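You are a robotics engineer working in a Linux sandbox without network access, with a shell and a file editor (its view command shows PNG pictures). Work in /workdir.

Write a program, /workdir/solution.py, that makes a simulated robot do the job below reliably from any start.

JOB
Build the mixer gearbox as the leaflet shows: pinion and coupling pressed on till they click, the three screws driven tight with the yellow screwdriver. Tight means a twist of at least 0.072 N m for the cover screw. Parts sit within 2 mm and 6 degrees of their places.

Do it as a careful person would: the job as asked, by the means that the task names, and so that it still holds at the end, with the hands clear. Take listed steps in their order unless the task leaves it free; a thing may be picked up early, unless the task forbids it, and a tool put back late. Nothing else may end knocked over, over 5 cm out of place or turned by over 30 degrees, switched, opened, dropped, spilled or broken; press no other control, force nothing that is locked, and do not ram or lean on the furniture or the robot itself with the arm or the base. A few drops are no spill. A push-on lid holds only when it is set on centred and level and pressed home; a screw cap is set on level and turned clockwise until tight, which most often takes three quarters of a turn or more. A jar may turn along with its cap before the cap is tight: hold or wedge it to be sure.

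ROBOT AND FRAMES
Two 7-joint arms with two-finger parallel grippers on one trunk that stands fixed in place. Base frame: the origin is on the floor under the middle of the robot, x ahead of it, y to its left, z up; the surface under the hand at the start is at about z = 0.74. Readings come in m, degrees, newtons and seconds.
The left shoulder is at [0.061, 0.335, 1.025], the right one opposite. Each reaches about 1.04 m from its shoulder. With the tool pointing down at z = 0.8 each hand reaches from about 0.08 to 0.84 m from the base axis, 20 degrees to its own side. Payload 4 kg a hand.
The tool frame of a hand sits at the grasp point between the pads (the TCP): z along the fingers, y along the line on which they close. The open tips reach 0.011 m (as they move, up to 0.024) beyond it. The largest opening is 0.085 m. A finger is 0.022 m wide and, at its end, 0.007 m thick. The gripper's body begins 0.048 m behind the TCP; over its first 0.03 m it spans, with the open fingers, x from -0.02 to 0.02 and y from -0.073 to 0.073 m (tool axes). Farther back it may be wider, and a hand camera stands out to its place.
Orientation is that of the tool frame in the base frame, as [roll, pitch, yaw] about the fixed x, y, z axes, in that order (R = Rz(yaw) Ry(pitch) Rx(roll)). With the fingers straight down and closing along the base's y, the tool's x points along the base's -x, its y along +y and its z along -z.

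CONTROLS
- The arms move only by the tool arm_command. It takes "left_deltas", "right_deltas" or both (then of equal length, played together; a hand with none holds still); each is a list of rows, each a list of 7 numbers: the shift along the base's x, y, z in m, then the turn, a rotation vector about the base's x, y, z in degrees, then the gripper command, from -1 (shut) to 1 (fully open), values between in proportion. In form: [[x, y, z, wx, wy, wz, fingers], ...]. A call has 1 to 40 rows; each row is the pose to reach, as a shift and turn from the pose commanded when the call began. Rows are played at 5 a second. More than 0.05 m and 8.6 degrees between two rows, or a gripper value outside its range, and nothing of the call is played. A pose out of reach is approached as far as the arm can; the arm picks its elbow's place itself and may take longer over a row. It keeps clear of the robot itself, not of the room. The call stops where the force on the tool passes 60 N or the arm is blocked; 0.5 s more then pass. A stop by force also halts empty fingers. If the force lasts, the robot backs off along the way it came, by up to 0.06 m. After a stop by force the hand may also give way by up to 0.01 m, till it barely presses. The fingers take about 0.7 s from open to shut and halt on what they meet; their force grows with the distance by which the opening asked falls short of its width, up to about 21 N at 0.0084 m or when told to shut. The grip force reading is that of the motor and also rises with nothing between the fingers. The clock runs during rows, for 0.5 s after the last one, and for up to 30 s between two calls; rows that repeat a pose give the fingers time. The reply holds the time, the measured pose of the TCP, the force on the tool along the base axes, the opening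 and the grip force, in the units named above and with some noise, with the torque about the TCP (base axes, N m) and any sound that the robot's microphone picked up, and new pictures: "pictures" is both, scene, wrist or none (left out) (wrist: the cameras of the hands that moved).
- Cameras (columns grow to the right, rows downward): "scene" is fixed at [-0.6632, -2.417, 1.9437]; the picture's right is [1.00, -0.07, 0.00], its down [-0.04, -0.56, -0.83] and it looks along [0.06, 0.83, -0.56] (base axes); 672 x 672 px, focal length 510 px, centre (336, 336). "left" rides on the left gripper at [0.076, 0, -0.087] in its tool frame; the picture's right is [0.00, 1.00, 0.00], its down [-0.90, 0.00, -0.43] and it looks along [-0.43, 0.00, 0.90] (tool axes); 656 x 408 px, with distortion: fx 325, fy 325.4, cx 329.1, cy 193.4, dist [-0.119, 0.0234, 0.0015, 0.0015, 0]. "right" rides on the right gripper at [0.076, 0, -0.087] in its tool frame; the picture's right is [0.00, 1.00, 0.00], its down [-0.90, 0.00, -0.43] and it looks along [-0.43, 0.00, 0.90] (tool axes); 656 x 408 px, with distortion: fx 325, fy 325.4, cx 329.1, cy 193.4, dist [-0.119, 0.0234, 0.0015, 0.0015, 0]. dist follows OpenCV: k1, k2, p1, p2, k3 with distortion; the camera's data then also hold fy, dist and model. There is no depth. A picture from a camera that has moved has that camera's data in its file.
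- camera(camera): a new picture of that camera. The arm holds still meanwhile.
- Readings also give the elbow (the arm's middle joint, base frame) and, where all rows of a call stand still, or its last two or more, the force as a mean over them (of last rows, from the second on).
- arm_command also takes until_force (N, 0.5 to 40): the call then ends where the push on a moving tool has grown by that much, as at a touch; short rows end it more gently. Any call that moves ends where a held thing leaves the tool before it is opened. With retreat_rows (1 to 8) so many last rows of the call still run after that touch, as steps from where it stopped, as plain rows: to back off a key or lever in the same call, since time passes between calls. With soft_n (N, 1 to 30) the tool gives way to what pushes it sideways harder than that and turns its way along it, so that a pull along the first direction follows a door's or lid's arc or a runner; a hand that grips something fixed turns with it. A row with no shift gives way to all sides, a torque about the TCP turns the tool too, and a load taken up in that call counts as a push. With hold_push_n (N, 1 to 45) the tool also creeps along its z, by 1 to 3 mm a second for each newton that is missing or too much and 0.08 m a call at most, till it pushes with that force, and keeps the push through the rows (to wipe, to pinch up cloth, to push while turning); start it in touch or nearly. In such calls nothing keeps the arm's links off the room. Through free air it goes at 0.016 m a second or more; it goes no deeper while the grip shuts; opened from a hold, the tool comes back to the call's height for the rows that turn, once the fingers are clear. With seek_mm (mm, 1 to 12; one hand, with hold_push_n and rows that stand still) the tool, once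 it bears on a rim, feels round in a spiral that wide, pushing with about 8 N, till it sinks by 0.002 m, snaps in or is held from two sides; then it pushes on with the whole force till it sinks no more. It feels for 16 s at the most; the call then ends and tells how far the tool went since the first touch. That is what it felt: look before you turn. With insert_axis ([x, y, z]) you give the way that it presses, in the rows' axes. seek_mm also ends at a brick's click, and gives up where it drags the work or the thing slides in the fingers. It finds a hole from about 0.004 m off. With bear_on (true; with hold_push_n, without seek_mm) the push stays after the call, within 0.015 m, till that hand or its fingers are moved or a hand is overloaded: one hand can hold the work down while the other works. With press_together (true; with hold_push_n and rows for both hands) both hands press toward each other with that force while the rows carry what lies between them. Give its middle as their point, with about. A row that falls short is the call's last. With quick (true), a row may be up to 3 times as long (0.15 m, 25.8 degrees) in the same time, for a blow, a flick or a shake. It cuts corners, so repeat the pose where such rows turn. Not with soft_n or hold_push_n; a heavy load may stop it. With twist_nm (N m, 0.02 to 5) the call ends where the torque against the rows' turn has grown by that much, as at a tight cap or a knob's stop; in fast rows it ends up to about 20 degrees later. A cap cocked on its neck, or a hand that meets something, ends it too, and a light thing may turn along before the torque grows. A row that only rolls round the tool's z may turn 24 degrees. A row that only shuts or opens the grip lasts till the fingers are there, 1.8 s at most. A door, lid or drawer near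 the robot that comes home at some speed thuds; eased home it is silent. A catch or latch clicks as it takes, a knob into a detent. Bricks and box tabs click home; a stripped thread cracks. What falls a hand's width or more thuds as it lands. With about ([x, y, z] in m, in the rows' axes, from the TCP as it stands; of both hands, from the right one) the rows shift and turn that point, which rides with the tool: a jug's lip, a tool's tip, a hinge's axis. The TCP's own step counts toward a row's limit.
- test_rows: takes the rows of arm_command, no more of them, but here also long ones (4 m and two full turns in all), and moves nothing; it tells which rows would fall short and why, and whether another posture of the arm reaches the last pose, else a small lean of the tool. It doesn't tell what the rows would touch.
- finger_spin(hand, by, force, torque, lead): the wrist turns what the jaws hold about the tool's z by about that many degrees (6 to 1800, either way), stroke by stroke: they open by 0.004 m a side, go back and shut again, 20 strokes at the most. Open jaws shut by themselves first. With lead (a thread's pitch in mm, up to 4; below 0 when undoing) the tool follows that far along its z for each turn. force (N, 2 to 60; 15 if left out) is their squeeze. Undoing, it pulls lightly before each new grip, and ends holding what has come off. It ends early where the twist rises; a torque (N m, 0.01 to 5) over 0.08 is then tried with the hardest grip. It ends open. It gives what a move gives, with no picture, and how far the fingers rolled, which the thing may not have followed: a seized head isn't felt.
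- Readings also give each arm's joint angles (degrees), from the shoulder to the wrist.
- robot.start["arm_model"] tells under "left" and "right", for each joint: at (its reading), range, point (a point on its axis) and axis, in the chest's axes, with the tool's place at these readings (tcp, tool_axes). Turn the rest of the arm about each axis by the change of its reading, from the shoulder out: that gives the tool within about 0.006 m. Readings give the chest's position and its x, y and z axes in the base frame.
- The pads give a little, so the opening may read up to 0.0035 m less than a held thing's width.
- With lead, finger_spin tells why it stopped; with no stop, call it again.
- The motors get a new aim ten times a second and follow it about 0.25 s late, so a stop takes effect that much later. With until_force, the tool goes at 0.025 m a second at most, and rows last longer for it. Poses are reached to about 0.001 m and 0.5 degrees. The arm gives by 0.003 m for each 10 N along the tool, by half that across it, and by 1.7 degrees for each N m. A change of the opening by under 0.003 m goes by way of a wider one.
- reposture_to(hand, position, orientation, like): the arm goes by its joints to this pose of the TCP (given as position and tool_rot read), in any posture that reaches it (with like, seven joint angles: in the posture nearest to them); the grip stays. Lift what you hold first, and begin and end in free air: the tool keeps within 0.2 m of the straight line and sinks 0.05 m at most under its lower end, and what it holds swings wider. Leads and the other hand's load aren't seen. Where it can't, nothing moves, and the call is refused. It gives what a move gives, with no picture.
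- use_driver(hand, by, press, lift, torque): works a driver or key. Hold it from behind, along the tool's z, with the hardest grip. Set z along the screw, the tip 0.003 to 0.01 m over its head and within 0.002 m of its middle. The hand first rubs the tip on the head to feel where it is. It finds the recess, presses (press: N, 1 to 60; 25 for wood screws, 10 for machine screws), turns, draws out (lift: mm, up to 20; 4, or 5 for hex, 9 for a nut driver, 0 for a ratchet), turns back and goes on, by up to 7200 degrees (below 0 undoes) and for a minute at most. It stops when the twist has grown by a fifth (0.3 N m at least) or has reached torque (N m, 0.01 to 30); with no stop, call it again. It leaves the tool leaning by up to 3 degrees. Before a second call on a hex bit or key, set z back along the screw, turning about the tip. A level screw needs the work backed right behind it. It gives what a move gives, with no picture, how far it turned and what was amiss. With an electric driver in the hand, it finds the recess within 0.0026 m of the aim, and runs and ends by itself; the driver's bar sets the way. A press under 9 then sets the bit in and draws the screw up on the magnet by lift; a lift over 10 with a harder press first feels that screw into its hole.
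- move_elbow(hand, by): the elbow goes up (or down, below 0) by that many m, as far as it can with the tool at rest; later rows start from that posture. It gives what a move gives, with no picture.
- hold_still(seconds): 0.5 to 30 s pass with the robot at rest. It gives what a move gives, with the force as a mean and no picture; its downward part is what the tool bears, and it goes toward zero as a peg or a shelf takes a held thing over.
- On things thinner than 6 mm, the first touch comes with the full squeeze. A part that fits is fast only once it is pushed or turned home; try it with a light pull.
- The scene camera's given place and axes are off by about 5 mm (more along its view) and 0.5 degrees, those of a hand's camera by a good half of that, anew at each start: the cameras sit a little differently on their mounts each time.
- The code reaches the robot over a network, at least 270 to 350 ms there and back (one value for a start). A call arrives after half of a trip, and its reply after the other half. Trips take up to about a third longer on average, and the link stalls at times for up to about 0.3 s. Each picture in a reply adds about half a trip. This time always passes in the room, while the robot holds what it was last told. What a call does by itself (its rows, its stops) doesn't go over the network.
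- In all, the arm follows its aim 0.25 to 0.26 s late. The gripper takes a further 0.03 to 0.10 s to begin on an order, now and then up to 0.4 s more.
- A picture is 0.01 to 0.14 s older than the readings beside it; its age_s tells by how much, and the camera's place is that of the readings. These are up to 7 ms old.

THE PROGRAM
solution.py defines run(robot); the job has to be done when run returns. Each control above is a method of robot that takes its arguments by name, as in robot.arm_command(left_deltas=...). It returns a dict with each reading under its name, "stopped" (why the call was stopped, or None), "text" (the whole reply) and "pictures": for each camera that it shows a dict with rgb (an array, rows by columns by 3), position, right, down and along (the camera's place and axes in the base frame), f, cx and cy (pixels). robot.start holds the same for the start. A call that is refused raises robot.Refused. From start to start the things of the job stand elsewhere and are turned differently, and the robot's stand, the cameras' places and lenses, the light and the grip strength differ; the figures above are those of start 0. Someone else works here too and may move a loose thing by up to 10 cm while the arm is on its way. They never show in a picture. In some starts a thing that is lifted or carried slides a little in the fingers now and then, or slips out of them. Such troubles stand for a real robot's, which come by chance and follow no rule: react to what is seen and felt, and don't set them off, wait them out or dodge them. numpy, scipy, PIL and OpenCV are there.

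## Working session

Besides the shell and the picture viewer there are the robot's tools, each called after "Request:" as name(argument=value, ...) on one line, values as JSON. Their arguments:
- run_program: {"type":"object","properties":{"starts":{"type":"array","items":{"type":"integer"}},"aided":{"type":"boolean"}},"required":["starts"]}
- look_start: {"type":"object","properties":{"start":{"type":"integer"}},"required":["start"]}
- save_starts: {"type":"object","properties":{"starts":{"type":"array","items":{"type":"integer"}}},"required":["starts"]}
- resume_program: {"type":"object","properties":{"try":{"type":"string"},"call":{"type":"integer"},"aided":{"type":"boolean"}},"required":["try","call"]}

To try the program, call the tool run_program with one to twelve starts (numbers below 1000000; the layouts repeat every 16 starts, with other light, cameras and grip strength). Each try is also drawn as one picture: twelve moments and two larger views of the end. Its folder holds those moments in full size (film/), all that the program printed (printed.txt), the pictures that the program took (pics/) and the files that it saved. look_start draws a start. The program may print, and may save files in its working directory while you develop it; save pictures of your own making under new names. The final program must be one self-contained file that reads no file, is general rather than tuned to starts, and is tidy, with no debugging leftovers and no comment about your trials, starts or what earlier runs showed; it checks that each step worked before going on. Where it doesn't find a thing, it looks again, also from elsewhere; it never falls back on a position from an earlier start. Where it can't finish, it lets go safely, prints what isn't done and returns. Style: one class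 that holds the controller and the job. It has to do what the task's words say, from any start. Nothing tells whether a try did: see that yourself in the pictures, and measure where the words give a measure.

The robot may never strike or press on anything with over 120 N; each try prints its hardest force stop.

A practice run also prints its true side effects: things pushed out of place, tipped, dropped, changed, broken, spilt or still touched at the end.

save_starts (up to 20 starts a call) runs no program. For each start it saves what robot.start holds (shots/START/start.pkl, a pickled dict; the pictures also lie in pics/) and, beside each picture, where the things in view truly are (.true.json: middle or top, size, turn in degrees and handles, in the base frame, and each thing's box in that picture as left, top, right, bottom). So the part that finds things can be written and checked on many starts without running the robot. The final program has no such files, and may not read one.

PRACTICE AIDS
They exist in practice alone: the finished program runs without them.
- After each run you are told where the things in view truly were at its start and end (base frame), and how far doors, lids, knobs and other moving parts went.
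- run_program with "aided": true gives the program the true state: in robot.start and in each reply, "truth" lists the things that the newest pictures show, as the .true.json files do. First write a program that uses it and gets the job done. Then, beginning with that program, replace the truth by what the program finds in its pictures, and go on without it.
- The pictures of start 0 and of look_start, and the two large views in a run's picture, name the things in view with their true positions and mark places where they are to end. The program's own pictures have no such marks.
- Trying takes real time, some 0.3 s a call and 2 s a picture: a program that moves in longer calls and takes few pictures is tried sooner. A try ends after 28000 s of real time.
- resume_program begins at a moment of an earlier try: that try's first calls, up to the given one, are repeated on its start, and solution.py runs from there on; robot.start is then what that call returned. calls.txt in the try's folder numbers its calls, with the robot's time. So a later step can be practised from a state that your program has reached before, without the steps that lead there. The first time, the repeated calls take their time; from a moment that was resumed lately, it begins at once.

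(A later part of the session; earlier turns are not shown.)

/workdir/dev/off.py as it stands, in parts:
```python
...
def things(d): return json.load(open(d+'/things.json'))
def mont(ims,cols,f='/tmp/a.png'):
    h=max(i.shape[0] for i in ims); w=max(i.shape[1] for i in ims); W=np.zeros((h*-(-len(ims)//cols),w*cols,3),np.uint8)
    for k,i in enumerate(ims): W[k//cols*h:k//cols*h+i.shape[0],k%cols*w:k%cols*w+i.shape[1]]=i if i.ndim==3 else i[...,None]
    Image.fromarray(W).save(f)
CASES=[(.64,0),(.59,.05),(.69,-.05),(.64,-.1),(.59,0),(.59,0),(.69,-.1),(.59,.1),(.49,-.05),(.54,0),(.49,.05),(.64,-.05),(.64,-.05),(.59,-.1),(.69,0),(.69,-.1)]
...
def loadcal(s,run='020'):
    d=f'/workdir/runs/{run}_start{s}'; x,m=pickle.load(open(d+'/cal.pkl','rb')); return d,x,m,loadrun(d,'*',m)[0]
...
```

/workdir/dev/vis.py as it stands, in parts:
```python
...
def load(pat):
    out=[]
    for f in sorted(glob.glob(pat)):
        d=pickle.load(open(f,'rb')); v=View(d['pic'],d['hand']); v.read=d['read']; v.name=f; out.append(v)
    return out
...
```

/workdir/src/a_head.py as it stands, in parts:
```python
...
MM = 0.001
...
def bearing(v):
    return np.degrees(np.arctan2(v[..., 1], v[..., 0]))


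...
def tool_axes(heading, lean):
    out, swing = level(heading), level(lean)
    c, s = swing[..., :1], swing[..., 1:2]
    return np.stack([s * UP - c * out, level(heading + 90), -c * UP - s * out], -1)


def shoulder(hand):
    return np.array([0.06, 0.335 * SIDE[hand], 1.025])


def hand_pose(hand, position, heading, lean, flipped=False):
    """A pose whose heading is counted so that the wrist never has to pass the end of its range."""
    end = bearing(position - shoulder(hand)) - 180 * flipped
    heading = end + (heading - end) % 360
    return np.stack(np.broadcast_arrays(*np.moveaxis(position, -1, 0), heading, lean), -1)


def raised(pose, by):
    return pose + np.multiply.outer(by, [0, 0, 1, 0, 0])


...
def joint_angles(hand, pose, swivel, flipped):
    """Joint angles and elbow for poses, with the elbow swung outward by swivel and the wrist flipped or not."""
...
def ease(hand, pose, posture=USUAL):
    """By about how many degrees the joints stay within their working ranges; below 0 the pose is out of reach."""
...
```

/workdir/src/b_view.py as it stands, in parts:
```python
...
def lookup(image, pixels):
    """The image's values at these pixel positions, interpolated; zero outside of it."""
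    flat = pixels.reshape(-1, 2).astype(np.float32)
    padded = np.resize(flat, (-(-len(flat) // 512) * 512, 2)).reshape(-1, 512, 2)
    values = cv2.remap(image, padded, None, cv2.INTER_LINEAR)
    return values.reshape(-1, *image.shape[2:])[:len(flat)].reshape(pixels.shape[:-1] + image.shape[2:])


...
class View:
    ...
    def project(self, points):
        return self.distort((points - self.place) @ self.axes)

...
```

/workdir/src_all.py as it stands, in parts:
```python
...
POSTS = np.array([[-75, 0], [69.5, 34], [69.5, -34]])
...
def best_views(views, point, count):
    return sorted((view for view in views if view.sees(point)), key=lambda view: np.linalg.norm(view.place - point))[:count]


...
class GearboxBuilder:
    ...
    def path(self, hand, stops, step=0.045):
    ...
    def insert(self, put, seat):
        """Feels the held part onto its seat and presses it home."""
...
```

```bash
cd /workdir && ls runs/017_start13 runs/016_start13 | head -40; cut -c1-220 runs/017_start13/printed.txt | tail -70; ls runs/017_start13/*.py; tail -60 runs/017_start13/solution.py 2>/dev/null
```

```text
runs/016_start13:
calls.txt
film
film.png
pics
printed.txt
solution.py
v_001_screw.pkl
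v_002_screw.pkl
v_003_pre.pkl
v_004_closed.pkl
v_005_lift.pkl
v_006_own.pkl
v_007_tip.pkl
v_008_over.pkl
v_009_stroke.pkl

runs/017_start13:
calls.txt
film
film.png
pics
printed.txt
solution.py
v_001_screw.pkl
v_002_screw.pkl
v_003_pre.pkl
v_004_closed.pkl
v_005_lift.pkl
v_006_own.pkl
v_007_tip.pkl
v_008_over.pkl
v_009_stroke.pkl
v_010_back.pkl
v_011_stroke.pkl
v_012_back.pkl
v_013_stroke.pkl
v_014_back.pkl
v_015_stroke.pkl
v_016_back.pkl
  > turn4 t 132.4 tip [ 0.6  0.7 -1.5] psi -20.2 F [-1.0, -0.8, 5.1] Tz [-0.21, 0.03, -0.03]  (-23.0, [0.841, 0.859], 0) [] sw 30 blob [328.5  45.4] 94
  > back t 137.8 tip [-0.7 -0.7  1.4] psi 80.0 F [0.1, -0.3, -1.0] Tz [-0.03, 0.01, 0.02]  (-23.0, [0.841, 0.859], 0) [] sw 75 blob [328.2  46.4] 83
  > press t 139.9 tip [-0.   1.1 -1.6] psi 80.0 F [-0.8, -0.1, 5.6] Tz [-0.03, 0.02, 0.02]  (-23.0, [0.841, 0.859], 0) [] sw 75 
  > turn5 t 143.4 tip [ 0.1  0.1 -1.8] psi -19.7 F [-1.5, -0.8, 4.4] Tz [-0.18, 0.06, 0.0]  (-122.0, [0.841, 0.859], 0) [] sw 27 blob [328.7  44.2] 91
  > back t 148.8 tip [-0.8 -1.9  0.6] psi 79.8 F [-0.8, 0.2, -0.7] Tz [-0.04, 0.01, -0.01]  (-122.0, [0.841, 0.859], 0) [] sw 72 blob [328.2  44.9] 85
  > press t 150.9 tip [-0.8 -1.2 -1.7] psi 79.8 F [-0.9, 0.7, 5.2] Tz [0.06, 0.03, -0.01]  (-122.0, [0.841, 0.859], 0) [] sw 72 
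  > turn6 t 154.4 tip [ 0.3 -0.9 -2.1] psi -20.2 F [-1.1, -0.7, 4.9] Tz [-0.05, 0.09, 0.0]  (139.0, [0.84, 0.858], 0) [] sw 27 blob [329.5  40.7] 84
  > back t 159.8 tip [-1.6 -2.5  1.1] psi 80.0 F [-0.6, -0.1, -1.7] Tz [0.02, 0.0, -0.04]  (139.0, [0.84, 0.858], 0) [] sw 70 blob [329.5  40.6] 97
  > press t 161.8 tip [ -2.2  -3.3 -10.8] psi 80.0 F [0.4, -0.3, -1.5] Tz [-0.08, 0.04, -0.02]  (139.0, [0.84, 0.858], 0) [] sw 70 





























































runs/017_start13/solution.py
import sys; sys.path.insert(0,'/workdir/dev')
from exp3 import *
def run(robot):
    b=B(robot); al=32
    b.move('left',[0.4,0.4,1.05],ori(45))
    h='right'; b.h=h
    for p,xy in [([0.686,-0.035],[0,0.075])]:
        off=pick(b,h,p,0.009,0.7665,-180)
        put(b,h,'screw',off,xy,0.8465,-180,3); free(b,h,0.009,'screw')
    ot,ax,rest=pick_driver2(b,h,al)
    T=np.array([0.48,-0.05,0.81])
    R=ori(0,-al); b.move(h,T-R@ot+[0,0,0.1],R); 
    b.last=robot.move_elbow(hand=h,by=-0.05); b.show(h,'elbow')
    b.move(h,T-R@ot,R,pictures='wrist'); b.keep(h,'own'); p,R1=b.pose(h)
    v=view(b,h); mid=p+R1@(ot-0.0075*ax); u,a=blob(v,mid); rs=[(v.p,v.ray(u))]; print('own',u,a)
    b.move('left',[0.45,0.25,1.05],ori(150),hold=0); b.move('left',[0.5,0.18,1.0],ori(250),hold=0)
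    b.look('left',T,0.26,ori(270,-25),'tip',up=0.0); v=view(b,'left'); u,a=blob(v,mid); rs.append((v.p,v.ray(u))); print('left',u,a)
    b.move('left',[0.45,0.35,1.05],ori(150))
    X,e=tri(rs); ot2=R1.T@(X-p)+0.0075*ax; print('TIP',ot,ot2,e); ot=ot2
    b.rel(h,[0,0,0.09],n=3)
    def tipat(tag):
        p,R1=b.pose(h); L=b.last; s=''
        if L.get('pictures') and h in L['pictures']:
            v=view(b,h); u,a=blob(v,p+R1@(ot-0.0075*ax),12); s='blob %s %.0f'%(np.round(u,1),a)
        print('  >',tag,'t',L['time'],'tip',np.round((p+R1@ot-T)*1000,1),'psi %.1f'%np.degrees(np.arctan2(R1[1,1],R1[0,1])-np.pi/2),'F',L[h+'_force'],'Tz',L[h+'_ft_torque'],(L['stopped'] or '')[-50:],screwtruth(b,xy),[l for l in L['text'].split('\n') if 'heard' in l or 'reach' in l],'sw %.0f'%swivel(h,p,R1,np.array(L[h+'_elbow'])),s,flush=True)
    def goto(dz,psi,n=None,**k):
        R=ori(psi,-al); b.move(h,T+[0,0,dz]-R@ot,R,**k)
    xy=np.array([0,0.075]); T=C+[0,0.075,0.860]; p0=30
    goto(0.03,p0+50); 
    goto(0.01,p0+50); b.c[h]=b.pose(h); goto(0.003,p0+50,pictures='wrist'); b.keep(h,'over'); tipat('over')
    b.show=lambda *a,**k:None
    for i in range(14):
        b.rel(h,[0,0,0],hold=4,hold_push_n=6,insert_axis=[0,0,-1]); tipat('press')
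        p,R1=b.pose(h); about=list(R1@ot)
        if (p+R1@ot-T)[2]<-0.009: break
        b.rel(h,[0,0,0],[0,0,-100],n=12,hold_push_n=6,insert_axis=[0,0,-1],about=about,twist_nm=0.09,pictures='wrist')
        b.keep(h,'stroke'); tipat('turn%d'%i)
        p,R1=b.pose(h); zt=(p+R1@ot-T)[2]
        if zt<-0.012: break
        b.rel(h,[0,0,0.008],hold=1); goto(max(zt+0.007,0.0),p0+50,pictures='wrist'); b.keep(h,'back'); tipat('back')
    b.rel(h,[0,0,0.03])
    print('\n'*60)
```

```bash
cd /workdir && tail -5 runs/021_start13/log.txt | cut -c1-200; python - <<'EOF'
import sys; sys.path.insert(0,'/workdir/dev')
from off import *
d='runs/017_start13'
fs=sorted(glob.glob(d+'/v_*.pkl')); print([os.path.basename(f) for f in fs])
k=pickle.load(open(fs[8],'rb')); print(k.keys() if isinstance(k,dict) else type(k))
def img(f):
    k=pickle.load(open(f,'rb'))
    return (k['pic'] if 'pic' in k else k['pictures']['right'])['rgb']
ims=[img(fs[i]) for i in (2,3,7,8)]
mont(ims,2,'/tmp/a.png')
crops=[cv2.resize(img(f)[0:110,285:375],None,fx=3,fy=3,interpolation=cv2.INTER_CUBIC) for f in [fs[3],fs[4],fs[5]]+fs[7:14]]
mont(crops,5,'/tmp/b.png')
EOF
```

```text
  File "solution.py", line 1351, in mount
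    raise Trouble(f'the {seat.shape.name} is not mounted')
<run_path>.Trouble: the white gear is not mounted

END t995 rt1879
['v_001_screw.pkl', 'v_002_screw.pkl', 'v_003_pre.pkl', 'v_004_closed.pkl', 'v_005_lift.pkl', 'v_006_own.pkl', 'v_007_tip.pkl', 'v_008_over.pkl', 'v_009_stroke.pkl', 'v_010_back.pkl', 'v_011_stroke.pkl', 'v_012_back.pkl', 'v_013_stroke.pkl', 'v_014_back.pkl', 'v_015_stroke.pkl', 'v_016_back.pkl', 'v_017_stroke.pkl', 'v_018_back.pkl', 'v_019_stroke.pkl', 'v_020_back.pkl', 'v_021_stroke.pkl', 'v_022_back.pkl']
dict_keys(['pic', 'hand', 'read'])
```

View /tmp/a.png

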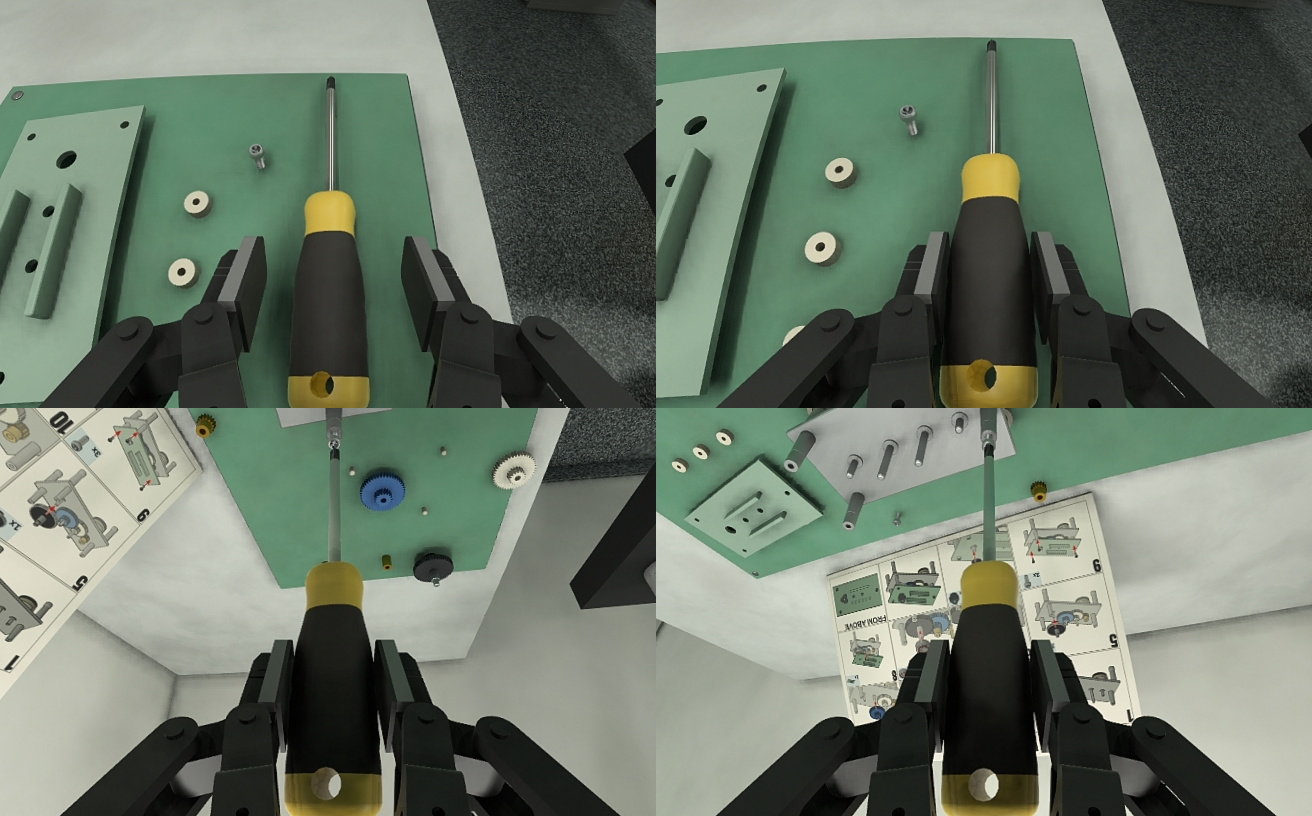

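View /tmp/b.png

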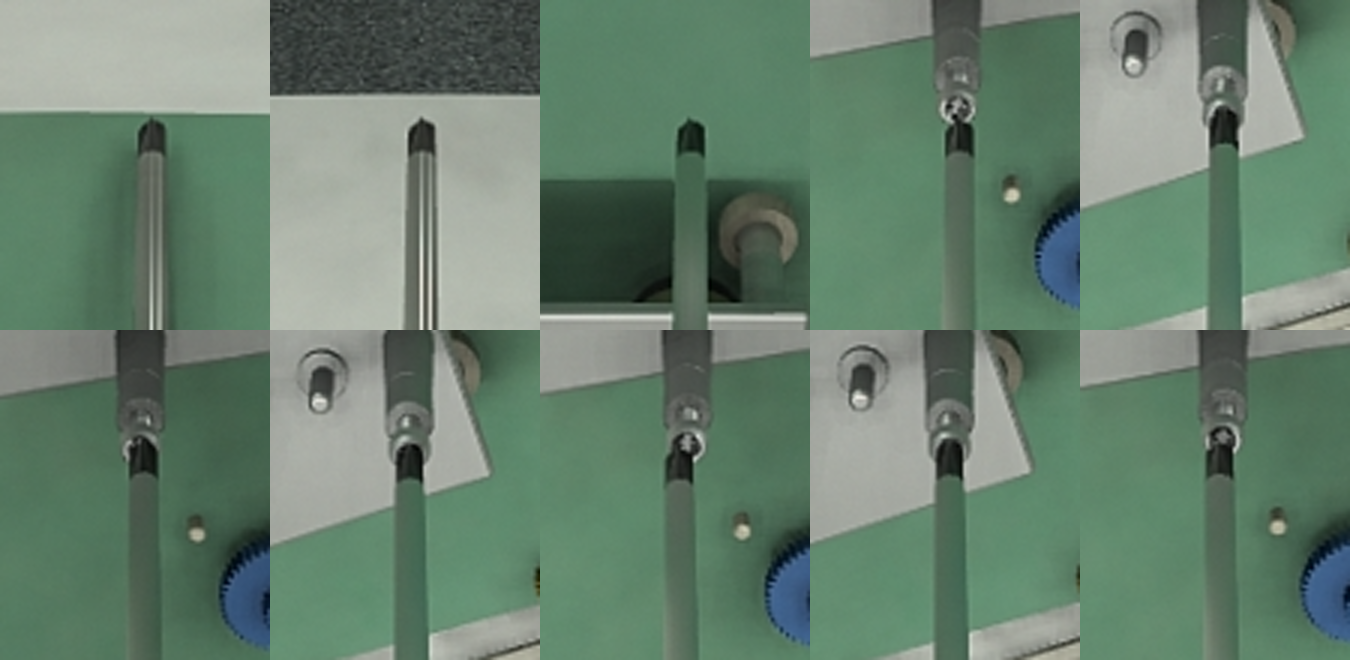

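```bash
cd /workdir && cat > /tmp/d1.py <<'EOF'
import sys; sys.path.insert(0,'/workdir/dev')
from off import *
# rectify the lying driver from survey views onto the plane of its axis
ims=[]
for s in (0,2,8):
    d,x,m,vs=loadcal(s); T=things(d); t=[t for t in T if 'driver' in t['name']][0]; c=np.array(t['centre'])
    if s==0: print(t)
    for v in best_views([v for v in vs],c,2):
        a=np.arange(-.11,.12,.0002); b=np.arange(-.022,.022,.0002)
        P=c+a[None,:,None]*np.array([0,1,0])+b[:,None,None]*np.array([1,0,0]); P[...,2]=.759+(a[None,:]+.0985)*np.tan(np.radians(3.8))
        im=lookup(v.rgb,v.project(P)).copy()
        for k in range(-11,12): cv2.line(im,(int((k*.01+.11)/.0002),0),(int((k*.01+.11)/.0002),10 if k else 25),(255,0,0),1)
        cv2.line(im,(0,110),(1150,110),(255,0,0),1)
        ims.append(im); print(s,v.name,v.place-c)
mont(ims,1)
EOF
python /tmp/d1.py
cat > /tmp/d2.py <<'EOF'
import sys; sys.path.insert(0,'/workdir/dev')
from off import *
tip=np.array([.08,0,.145]); lean=-30
for c in sorted(set(CASES)):
    out=[]
    for px,py in POSTS:
        S=np.array([c[0]+py*MM,c[1]-px*MM,.857]); rad=bearing(S-shoulder('right')); best=[]
        for flip in (True,False):
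            b=(-99,)
            for sw in (20,35,50,65,80):
                cen=rad+np.arange(-180,180,10.); H=cen[:,None]+np.arange(-50,51,25)
                P=hand_pose('right',S-tool_axes(H,lean+0*H)@tip,H,lean)
                e=np.min([ease('right',P,(sw+k,flip)).min(1) for k in (-20,0,20)],0); i=e.argmax()
                b=max(b,(round(e[i]),sw,round(cen[i]-rad)))
            best.append(b)
        out.append(str(best))
    P=hand_pose('right',np.array([c[0]-.13,c[1]-.265+.063,.7785]),90,54)
    print(c,' '.join(out),'pick',[round(float(min(ease('right',P,(sw,True)),ease('right',raised(P,.33),(sw,True))))) for sw in (0,20,45)])
EOF
python /tmp/d2.py
```

```text
{'name': 'cross screwdriver', 'centre': [0.51, -0.265, 0.769], 'size': [0.204, 0.034, 0.031], 'yaw': -90.0, 'tilt': 0, 'foot_top_z': [0.754, 0.785], 'handles': [[0.51, -0.209, 0.769]]}
0 030_near_cross_screwdriver [ 0.0562 -0.0486  0.1493]
0 029_near_cross_screwdriver [ 0.0571 -0.0514  0.2356]
2 032_near_drive_coupling [0.01   0.0277 0.1546]
2 028_near_cross_screwdriver [0.08   0.0066 0.1547]
8 026_near_cross_screwdriver [ 0.05   -0.0556  0.1555]
8 025_near_cross_screwdriver [ 0.0501 -0.0546  0.2383]
(0.49, -0.05) [(-6, 80, 30), (-11, 20, -60)] [(-8, 80, 40), (-7, 20, -60)] [(-8, 35, -50), (0, 20, 100)] pick [3, -17, -45]
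(0.49, 0.05) [(-5, 80, 30), (-18, 50, -40)] [(-6, 80, 30), (-11, 20, -60)] [(-8, 80, 40), (-6, 20, -60)] pick [-16, -32, -55]
(0.54, 0) [(-5, 80, 30), (-17, 50, -40)] [(-5, 80, 30), (-14, 20, -60)] [(-8, 80, 40), (-7, 20, -60)] pick [-7, -25, -52]
(0.59, -0.1) [(-5, 80, 30), (-17, 35, -50)] [(-5, 80, 30), (-15, 35, -50)] [(-7, 80, 60), (-7, 20, -60)] pick [12, -10, -41]
(0.59, 0) [(-2, 80, 20), (-18, 80, 20)] [(-5, 80, 30), (-17, 35, -50)] [(-5, 80, 30), (-11, 20, -60)] pick [-8, -26, -52]
(0.59, 0.05) [(-1, 80, 10), (-18, 80, -10)] [(-3, 80, 20), (-17, 50, -40)] [(-5, 80, 30), (-15, 35, -50)] pick [-19, -35, -58]
(0.59, 0.1) [(4, 80, 0), (-17, 65, 10)] [(-2, 80, 20), (-18, 80, 20)] [(-5, 80, 30), (-17, 35, -50)] pick [-33, -45, -64]
(0.64, -0.1) [(-2, 80, 20), (-18, 80, 20)] [(-5, 80, 30), (-17, 50, -40)] [(-5, 80, 30), (-12, 20, -60)] pick [11, -10, -40]
(0.64, -0.05) [(-2, 80, 20), (-19, 80, -30)] [(-3, 80, 20), (-18, 50, -40)] [(-5, 80, 30), (-15, 35, -50)] pick [0, -18, -46]
(0.64, 0) [(1, 80, 10), (-17, 80, -10)] [(-2, 80, 20), (-18, 80, 20)] [(-5, 80, 30), (-16, 35, -50)] pick [-11, -27, -52]
(0.69, -0.1) [(0, 80, 10), (-18, 80, -10)] [(-2, 80, 20), (-19, 80, -30)] [(-5, 80, 30), (-17, 35, -50)] pick [8, -11, -39]
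(0.69, -0.05) [(1, 80, 0), (-17, 80, -10)] [(-1, 80, 10), (-19, 80, -10)] [(-5, 80, 30), (-17, 50, -40)] pick [-3, -20, -44]
(0.69, 0) [(4, 80, 0), (-20, 80, 10)] [(1, 80, 10), (-16, 80, -10)] [(-2, 80, 20), (-18, 50, -40)] pick [-16, -30, -50]
```

View /tmp/a.png

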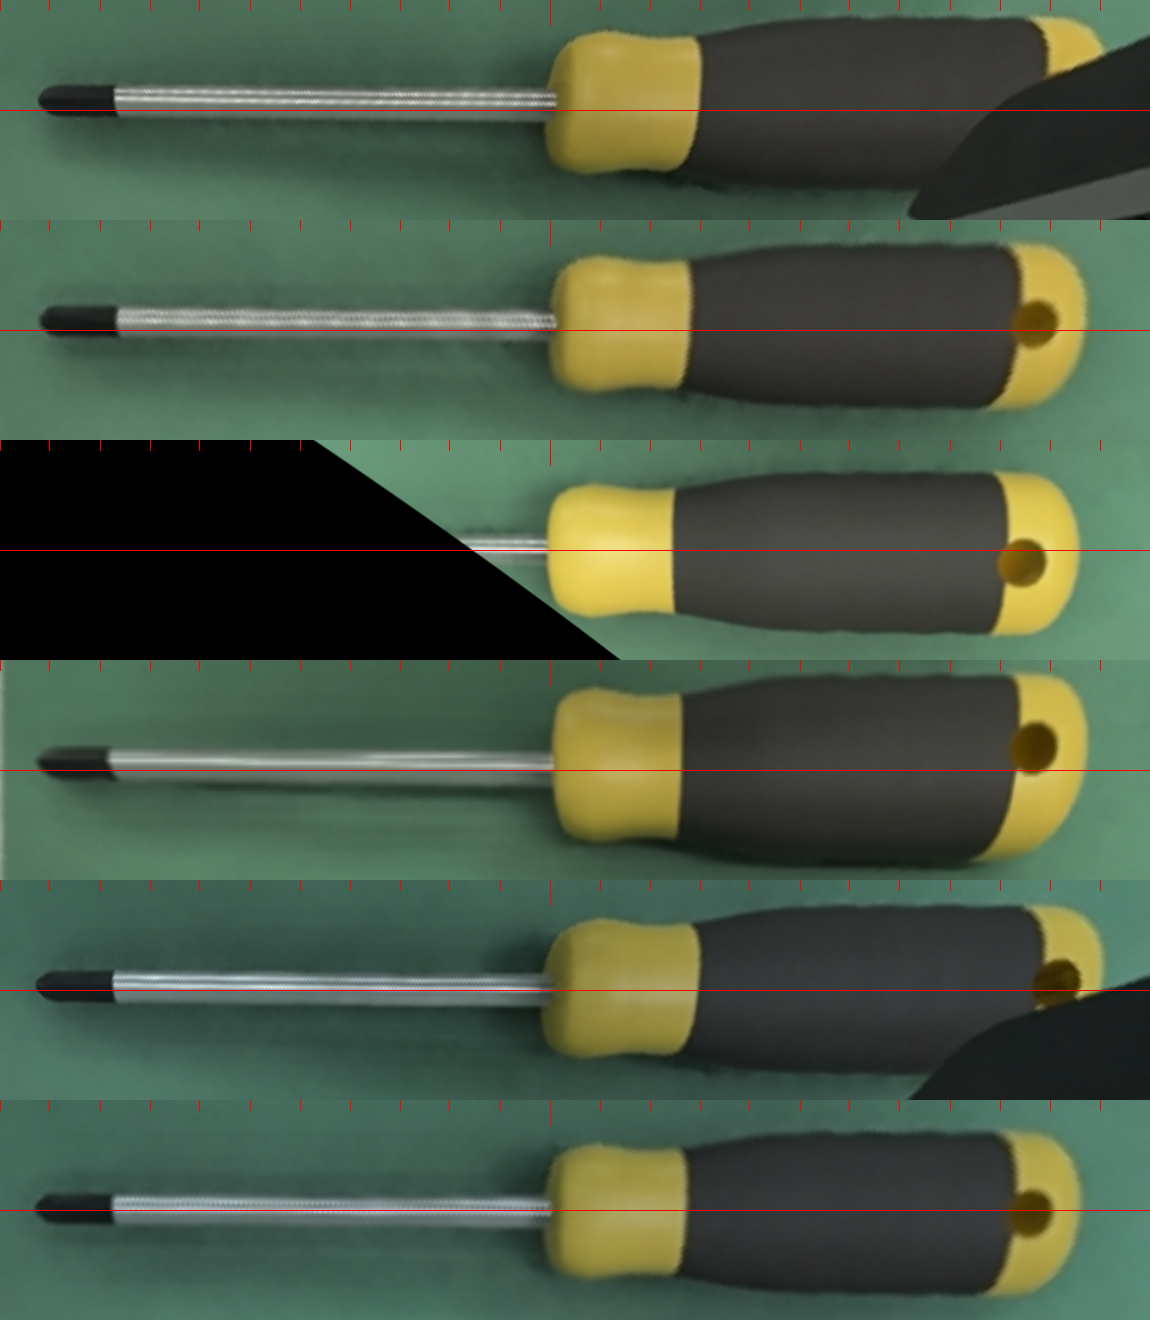

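```bash
cd /workdir && python - <<'EOF'
import sys; sys.path.insert(0,'/workdir/dev')
from off import *
np.set_printoptions(precision=0,suppress=True)
for f in sorted(glob.glob('runs/017_start13/v_*'))[2:14]:
    r=pickle.load(open(f,'rb'))['read']; print(os.path.basename(f),np.array(r['right_joint angles']),np.array(r['right_elbow'])*1000,np.array(r['right_position'])*1000)
tip=np.array([.08,0,.145]); lean=-30
for S in ([.59,-.025,.857],[.456,-.12,.857],[.69,.075,.857]):
  S=np.array(S); rad=bearing(S-shoulder('right'))
  for H in rad+np.array([50,0,-50]):
    P=hand_pose('right',S-tool_axes(H,lean)@tip,H,lean)
    print(S*1000,round(H-rad),' '.join('%d:%s z%.2f'%(sw,joint_angles('right',P,sw,True)[0][[1,3,4,5,6]],joint_angles('right',P,sw,True)[1][2]) for sw in (0,30,60,90)))
EOF
```

```text
v_003_pre.pkl [  19.   58.  -25.   98. -122.  -86.   11.] [ 398. -220. 1247.] [ 458. -307.  807.]
v_004_closed.pkl [  19.   62.  -25.   97. -120.  -85.   10.] [ 411. -217. 1225.] [ 461. -304.  780.]
v_005_lift.pkl [  16.   36.  -30.   90. -128. -105.   34.] [ 297. -268. 1366.] [ 462. -304. 1031.]
v_006_own.pkl [  -0.   38.  -75.  108. -106.  -70. -102.] [ 311. -342. 1361.] [474. -51. 978.]
v_007_tip.pkl [  -0.   38.  -75.  108. -106.  -70. -102.] [ 311. -342. 1361.] [475. -50. 977.]
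v_008_over.pkl [ -18.   69. -106.   75. -116.  -78.   16.] [ 429. -462. 1178.] [ 589.  -34. 1028.]
v_009_stroke.pkl [  14.   46.  -64.   76. -107.  -86.  -99.] [ 351. -271. 1320.] [ 582.  -22. 1021.]
v_010_back.pkl [ -18.   67. -102.   75. -119.  -76.   17.] [ 420. -463. 1194.] [ 588.  -34. 1024.]
v_011_stroke.pkl [  15.   44.  -59.   76. -111.  -83.  -97.] [ 338. -265. 1335.] [ 582.  -22. 1021.]
v_012_back.pkl [ -19.   65.  -98.   76. -122.  -73.   19.] [ 416. -463. 1207.] [ 588.  -34. 1024.]
v_013_stroke.pkl [  17.   42.  -54.   76. -114.  -80.  -96.] [ 328. -256. 1341.] [ 582.  -22. 1021.]
v_014_back.pkl [ -19.   64.  -96.   76. -125.  -71.   21.] [ 410. -465. 1216.] [ 588.  -33. 1024.]
[590. -25. 857.] 50 0:[ 32.  74. 150. -62.  75.] z1.38 30:[  38.   74. -177.  -58.   52.] z1.35 60:[  52.   74. -144.  -65.   30.] z1.28 90:[  67.   74. -117.  -80.   16.] z1.19
[590. -25. 857.] 0 0:[ 23.  89. 180. -37.  -0.] z1.41 30:[  32.   89. -136.  -47.  -33.] z1.38 60:[  49.   89. -109.  -67.  -49.] z1.30 90:[ 66.  89. -90. -90. -53.] z1.20
[590. -25. 857.] -50 0:[  32.   74. -150.  -62.  -75.] z1.38 30:[  38.   74. -122.  -77.  -91.] z1.35 60:[  52.   74. -100.  -96.  -98.] z1.28 90:[  67.   74.  -77. -116.  -97.] z1.19
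[ 456. -120.  857.] 50 0:[ 12. 105. 146. -56.  87.] z1.44 30:[ 25. 105. 180. -48.  55.] z1.41 60:[  45.  105. -146.  -56.   22.] z1.32 90:[  64.  105. -123.  -75.    1.] z1.21
[ 456. -120.  857.] 0 0:[  3. 117. 180. -31.   0.] z1.45 30:[  22.  117. -134.  -42.  -45.] z1.42 60:[  43.  117. -113.  -67.  -64.] z1.33 90:[  62.  117. -102.  -94.  -72.] z1.22
[ 456. -120.  857.] -50 0:[  12.  105. -146.  -56.  -87.] z1.44 30:[  25.  105. -123.  -75. -108.] z1.41 60:[  45.  105. -109.  -99. -119.] z1.32 90:[  64.  105.  -98. -125. -126.] z1.21
[690.  75. 857.] 50 0:[ 56.  29. 154. -81.  61.] z1.26 30:[  58.   29. -176.  -79.   53.] z1.25 60:[  62.   29. -146.  -82.   45.] z1.22 90:[  69.   29. -116.  -88.   39.] z1.18
[690.  75. 857.] 0 0:[  42.   56. -180.  -52.   -0.] z1.34 30:[  46.   56. -143.  -57.  -19.] z1.32 60:[  56.   56. -113.  -69.  -30.] z1.26 90:[ 68.  56. -87. -85. -33.] z1.18
[690.  75. 857.] -50 0:[  56.   29. -154.  -81.  -61.] z1.26 30:[  58.   29. -124.  -86.  -68.] z1.25 60:[ 62.  29. -95. -94. -71.] z1.22 90:[  69.   29.  -66. -102.  -69.] z1.18
```

```bash
cd /workdir && python - <<'EOF'
import sys; sys.path.insert(0,'/workdir/dev')
from off import *
np.set_printoptions(precision=0,suppress=True)
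for c in [(.49,-.05),(.49,.05),(.59,.1),(.69,0),(.69,-.1)]:
  for dz in (0,.13,.19):
    P=hand_pose('right',np.array([c[0]-.13,c[1]-.265+.063,.7785+dz]),90,54)
    print(c,dz,' '.join('%d:%s'%(sw,joint_angles('right',P,sw,True)[0][[0,1,3,4,5,6]]) for sw in (-30,-10,10,30)))
EOF
```

```text
(0.49, -0.05) 0 -30:[  70.   62.  105. -171.  -58.   41.] -10:[  56.   57.  105. -152.  -64.   21.] 10:[  40.   57.  105. -138.  -74.    6.] 30:[  26.   62.  105. -127.  -87.   -6.]
(0.49, -0.05) 0.13 -30:[  75.   47.  105. -166.  -71.   48.] -10:[  58.   41.  105. -153.  -77.   31.] 10:[  38.   41.  105. -142.  -87.   15.] 30:[  21.   47.  105. -133.  -99.    2.]
(0.49, -0.05) 0.19 -30:[  78.   41.  103. -164.  -79.   52.] -10:[  60.   34.  103. -152.  -85.   35.] 10:[  36.   34.  103. -143.  -95.   20.] 30:[  18.   41.  103. -136. -106.    7.]
(0.49, 0.05) 0 -30:[  74.   66.   89. -176.  -74.   40.] -10:[  62.   61.   89. -160.  -77.   24.] 10:[  49.   61.   89. -145.  -85.   10.] 30:[  36.   66.   89. -133.  -95.   -2.]
(0.49, 0.05) 0.13 -30:[  77.   53.   89. -171.  -85.   46.] -10:[  63.   47.   89. -159.  -90.   31.] 10:[  47.   47.   89. -147.  -97.   17.] 30:[  33.   53.   89. -137. -107.    4.]
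(0.49, 0.05) 0.19 -30:[  78.   47.   86. -169.  -92.   49.] -10:[  64.   42.   86. -157.  -97.   34.] 10:[  47.   42.   86. -147. -104.   20.] 30:[  32.   47.   86. -139. -113.    7.]
(0.59, 0.1) 0 -30:[  64.   73.   63. -173.  -88.   45.] -10:[  55.   70.   63. -157.  -91.   34.] 10:[  46.   70.   63. -141.  -97.   23.] 30:[  37.   73.   63. -127. -106.   15.]
(0.59, 0.1) 0.13 -30:[  65.   62.   63. -169.  -97.   51.] -10:[  56.   58.   63. -155. -101.   40.] 10:[  45.   58.   63. -141. -107.   30.] 30:[  36.   62.   63. -128. -116.   21.]
(0.59, 0.1) 0.19 -30:[  65.   57.   60. -167. -103.   55.] -10:[  56.   54.   60. -153. -107.   44.] 10:[  45.   54.   60. -140. -113.   34.] 30:[  36.   57.   60. -128. -121.   25.]
(0.69, 0) 0 -30:[  51.   73.   62. -166.  -81.   52.] -10:[  42.   70.   62. -148.  -85.   41.] 10:[  33.   70.   62. -132.  -93.   32.] 30:[  24.   73.   62. -117. -102.   26.]
(0.69, 0) 0.13 -30:[  52.   62.   62. -163.  -89.   59.] -10:[  43.   59.   62. -147.  -94.   49.] 10:[  32.   59.   62. -132. -102.   40.] 30:[  23.   62.   62. -118. -111.   33.]
(0.69, 0) 0.19 -30:[  52.   58.   59. -162.  -95.   63.] -10:[  43.   54.   59. -146. -100.   53.] 10:[  32.   54.   59. -132. -107.   45.] 30:[  23.   58.   59. -117. -116.   38.]
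(0.69, -0.1) 0 -30:[  46.   69.   77. -161.  -66.   52.] -10:[  35.   65.   77. -142.  -73.   39.] 10:[  24.   65.   77. -126.  -83.   29.] 30:[  13.   69.   77. -112.  -96.   22.]
(0.69, -0.1) 0.13 -30:[  48.   57.   77. -159.  -75.   61.] -10:[  36.   52.   77. -143.  -82.   48.] 10:[  23.   52.   77. -128.  -92.   38.] 30:[  11.   57.   77. -115. -104.   31.]
(0.69, -0.1) 0.19 -30:[  49.   52.   75. -158.  -81.   65.] -10:[  37.   47.   75. -142.  -87.   53.] 10:[  23.   47.   75. -128.  -97.   43.] 30:[  10.   52.   75. -115. -109.   36.]
```

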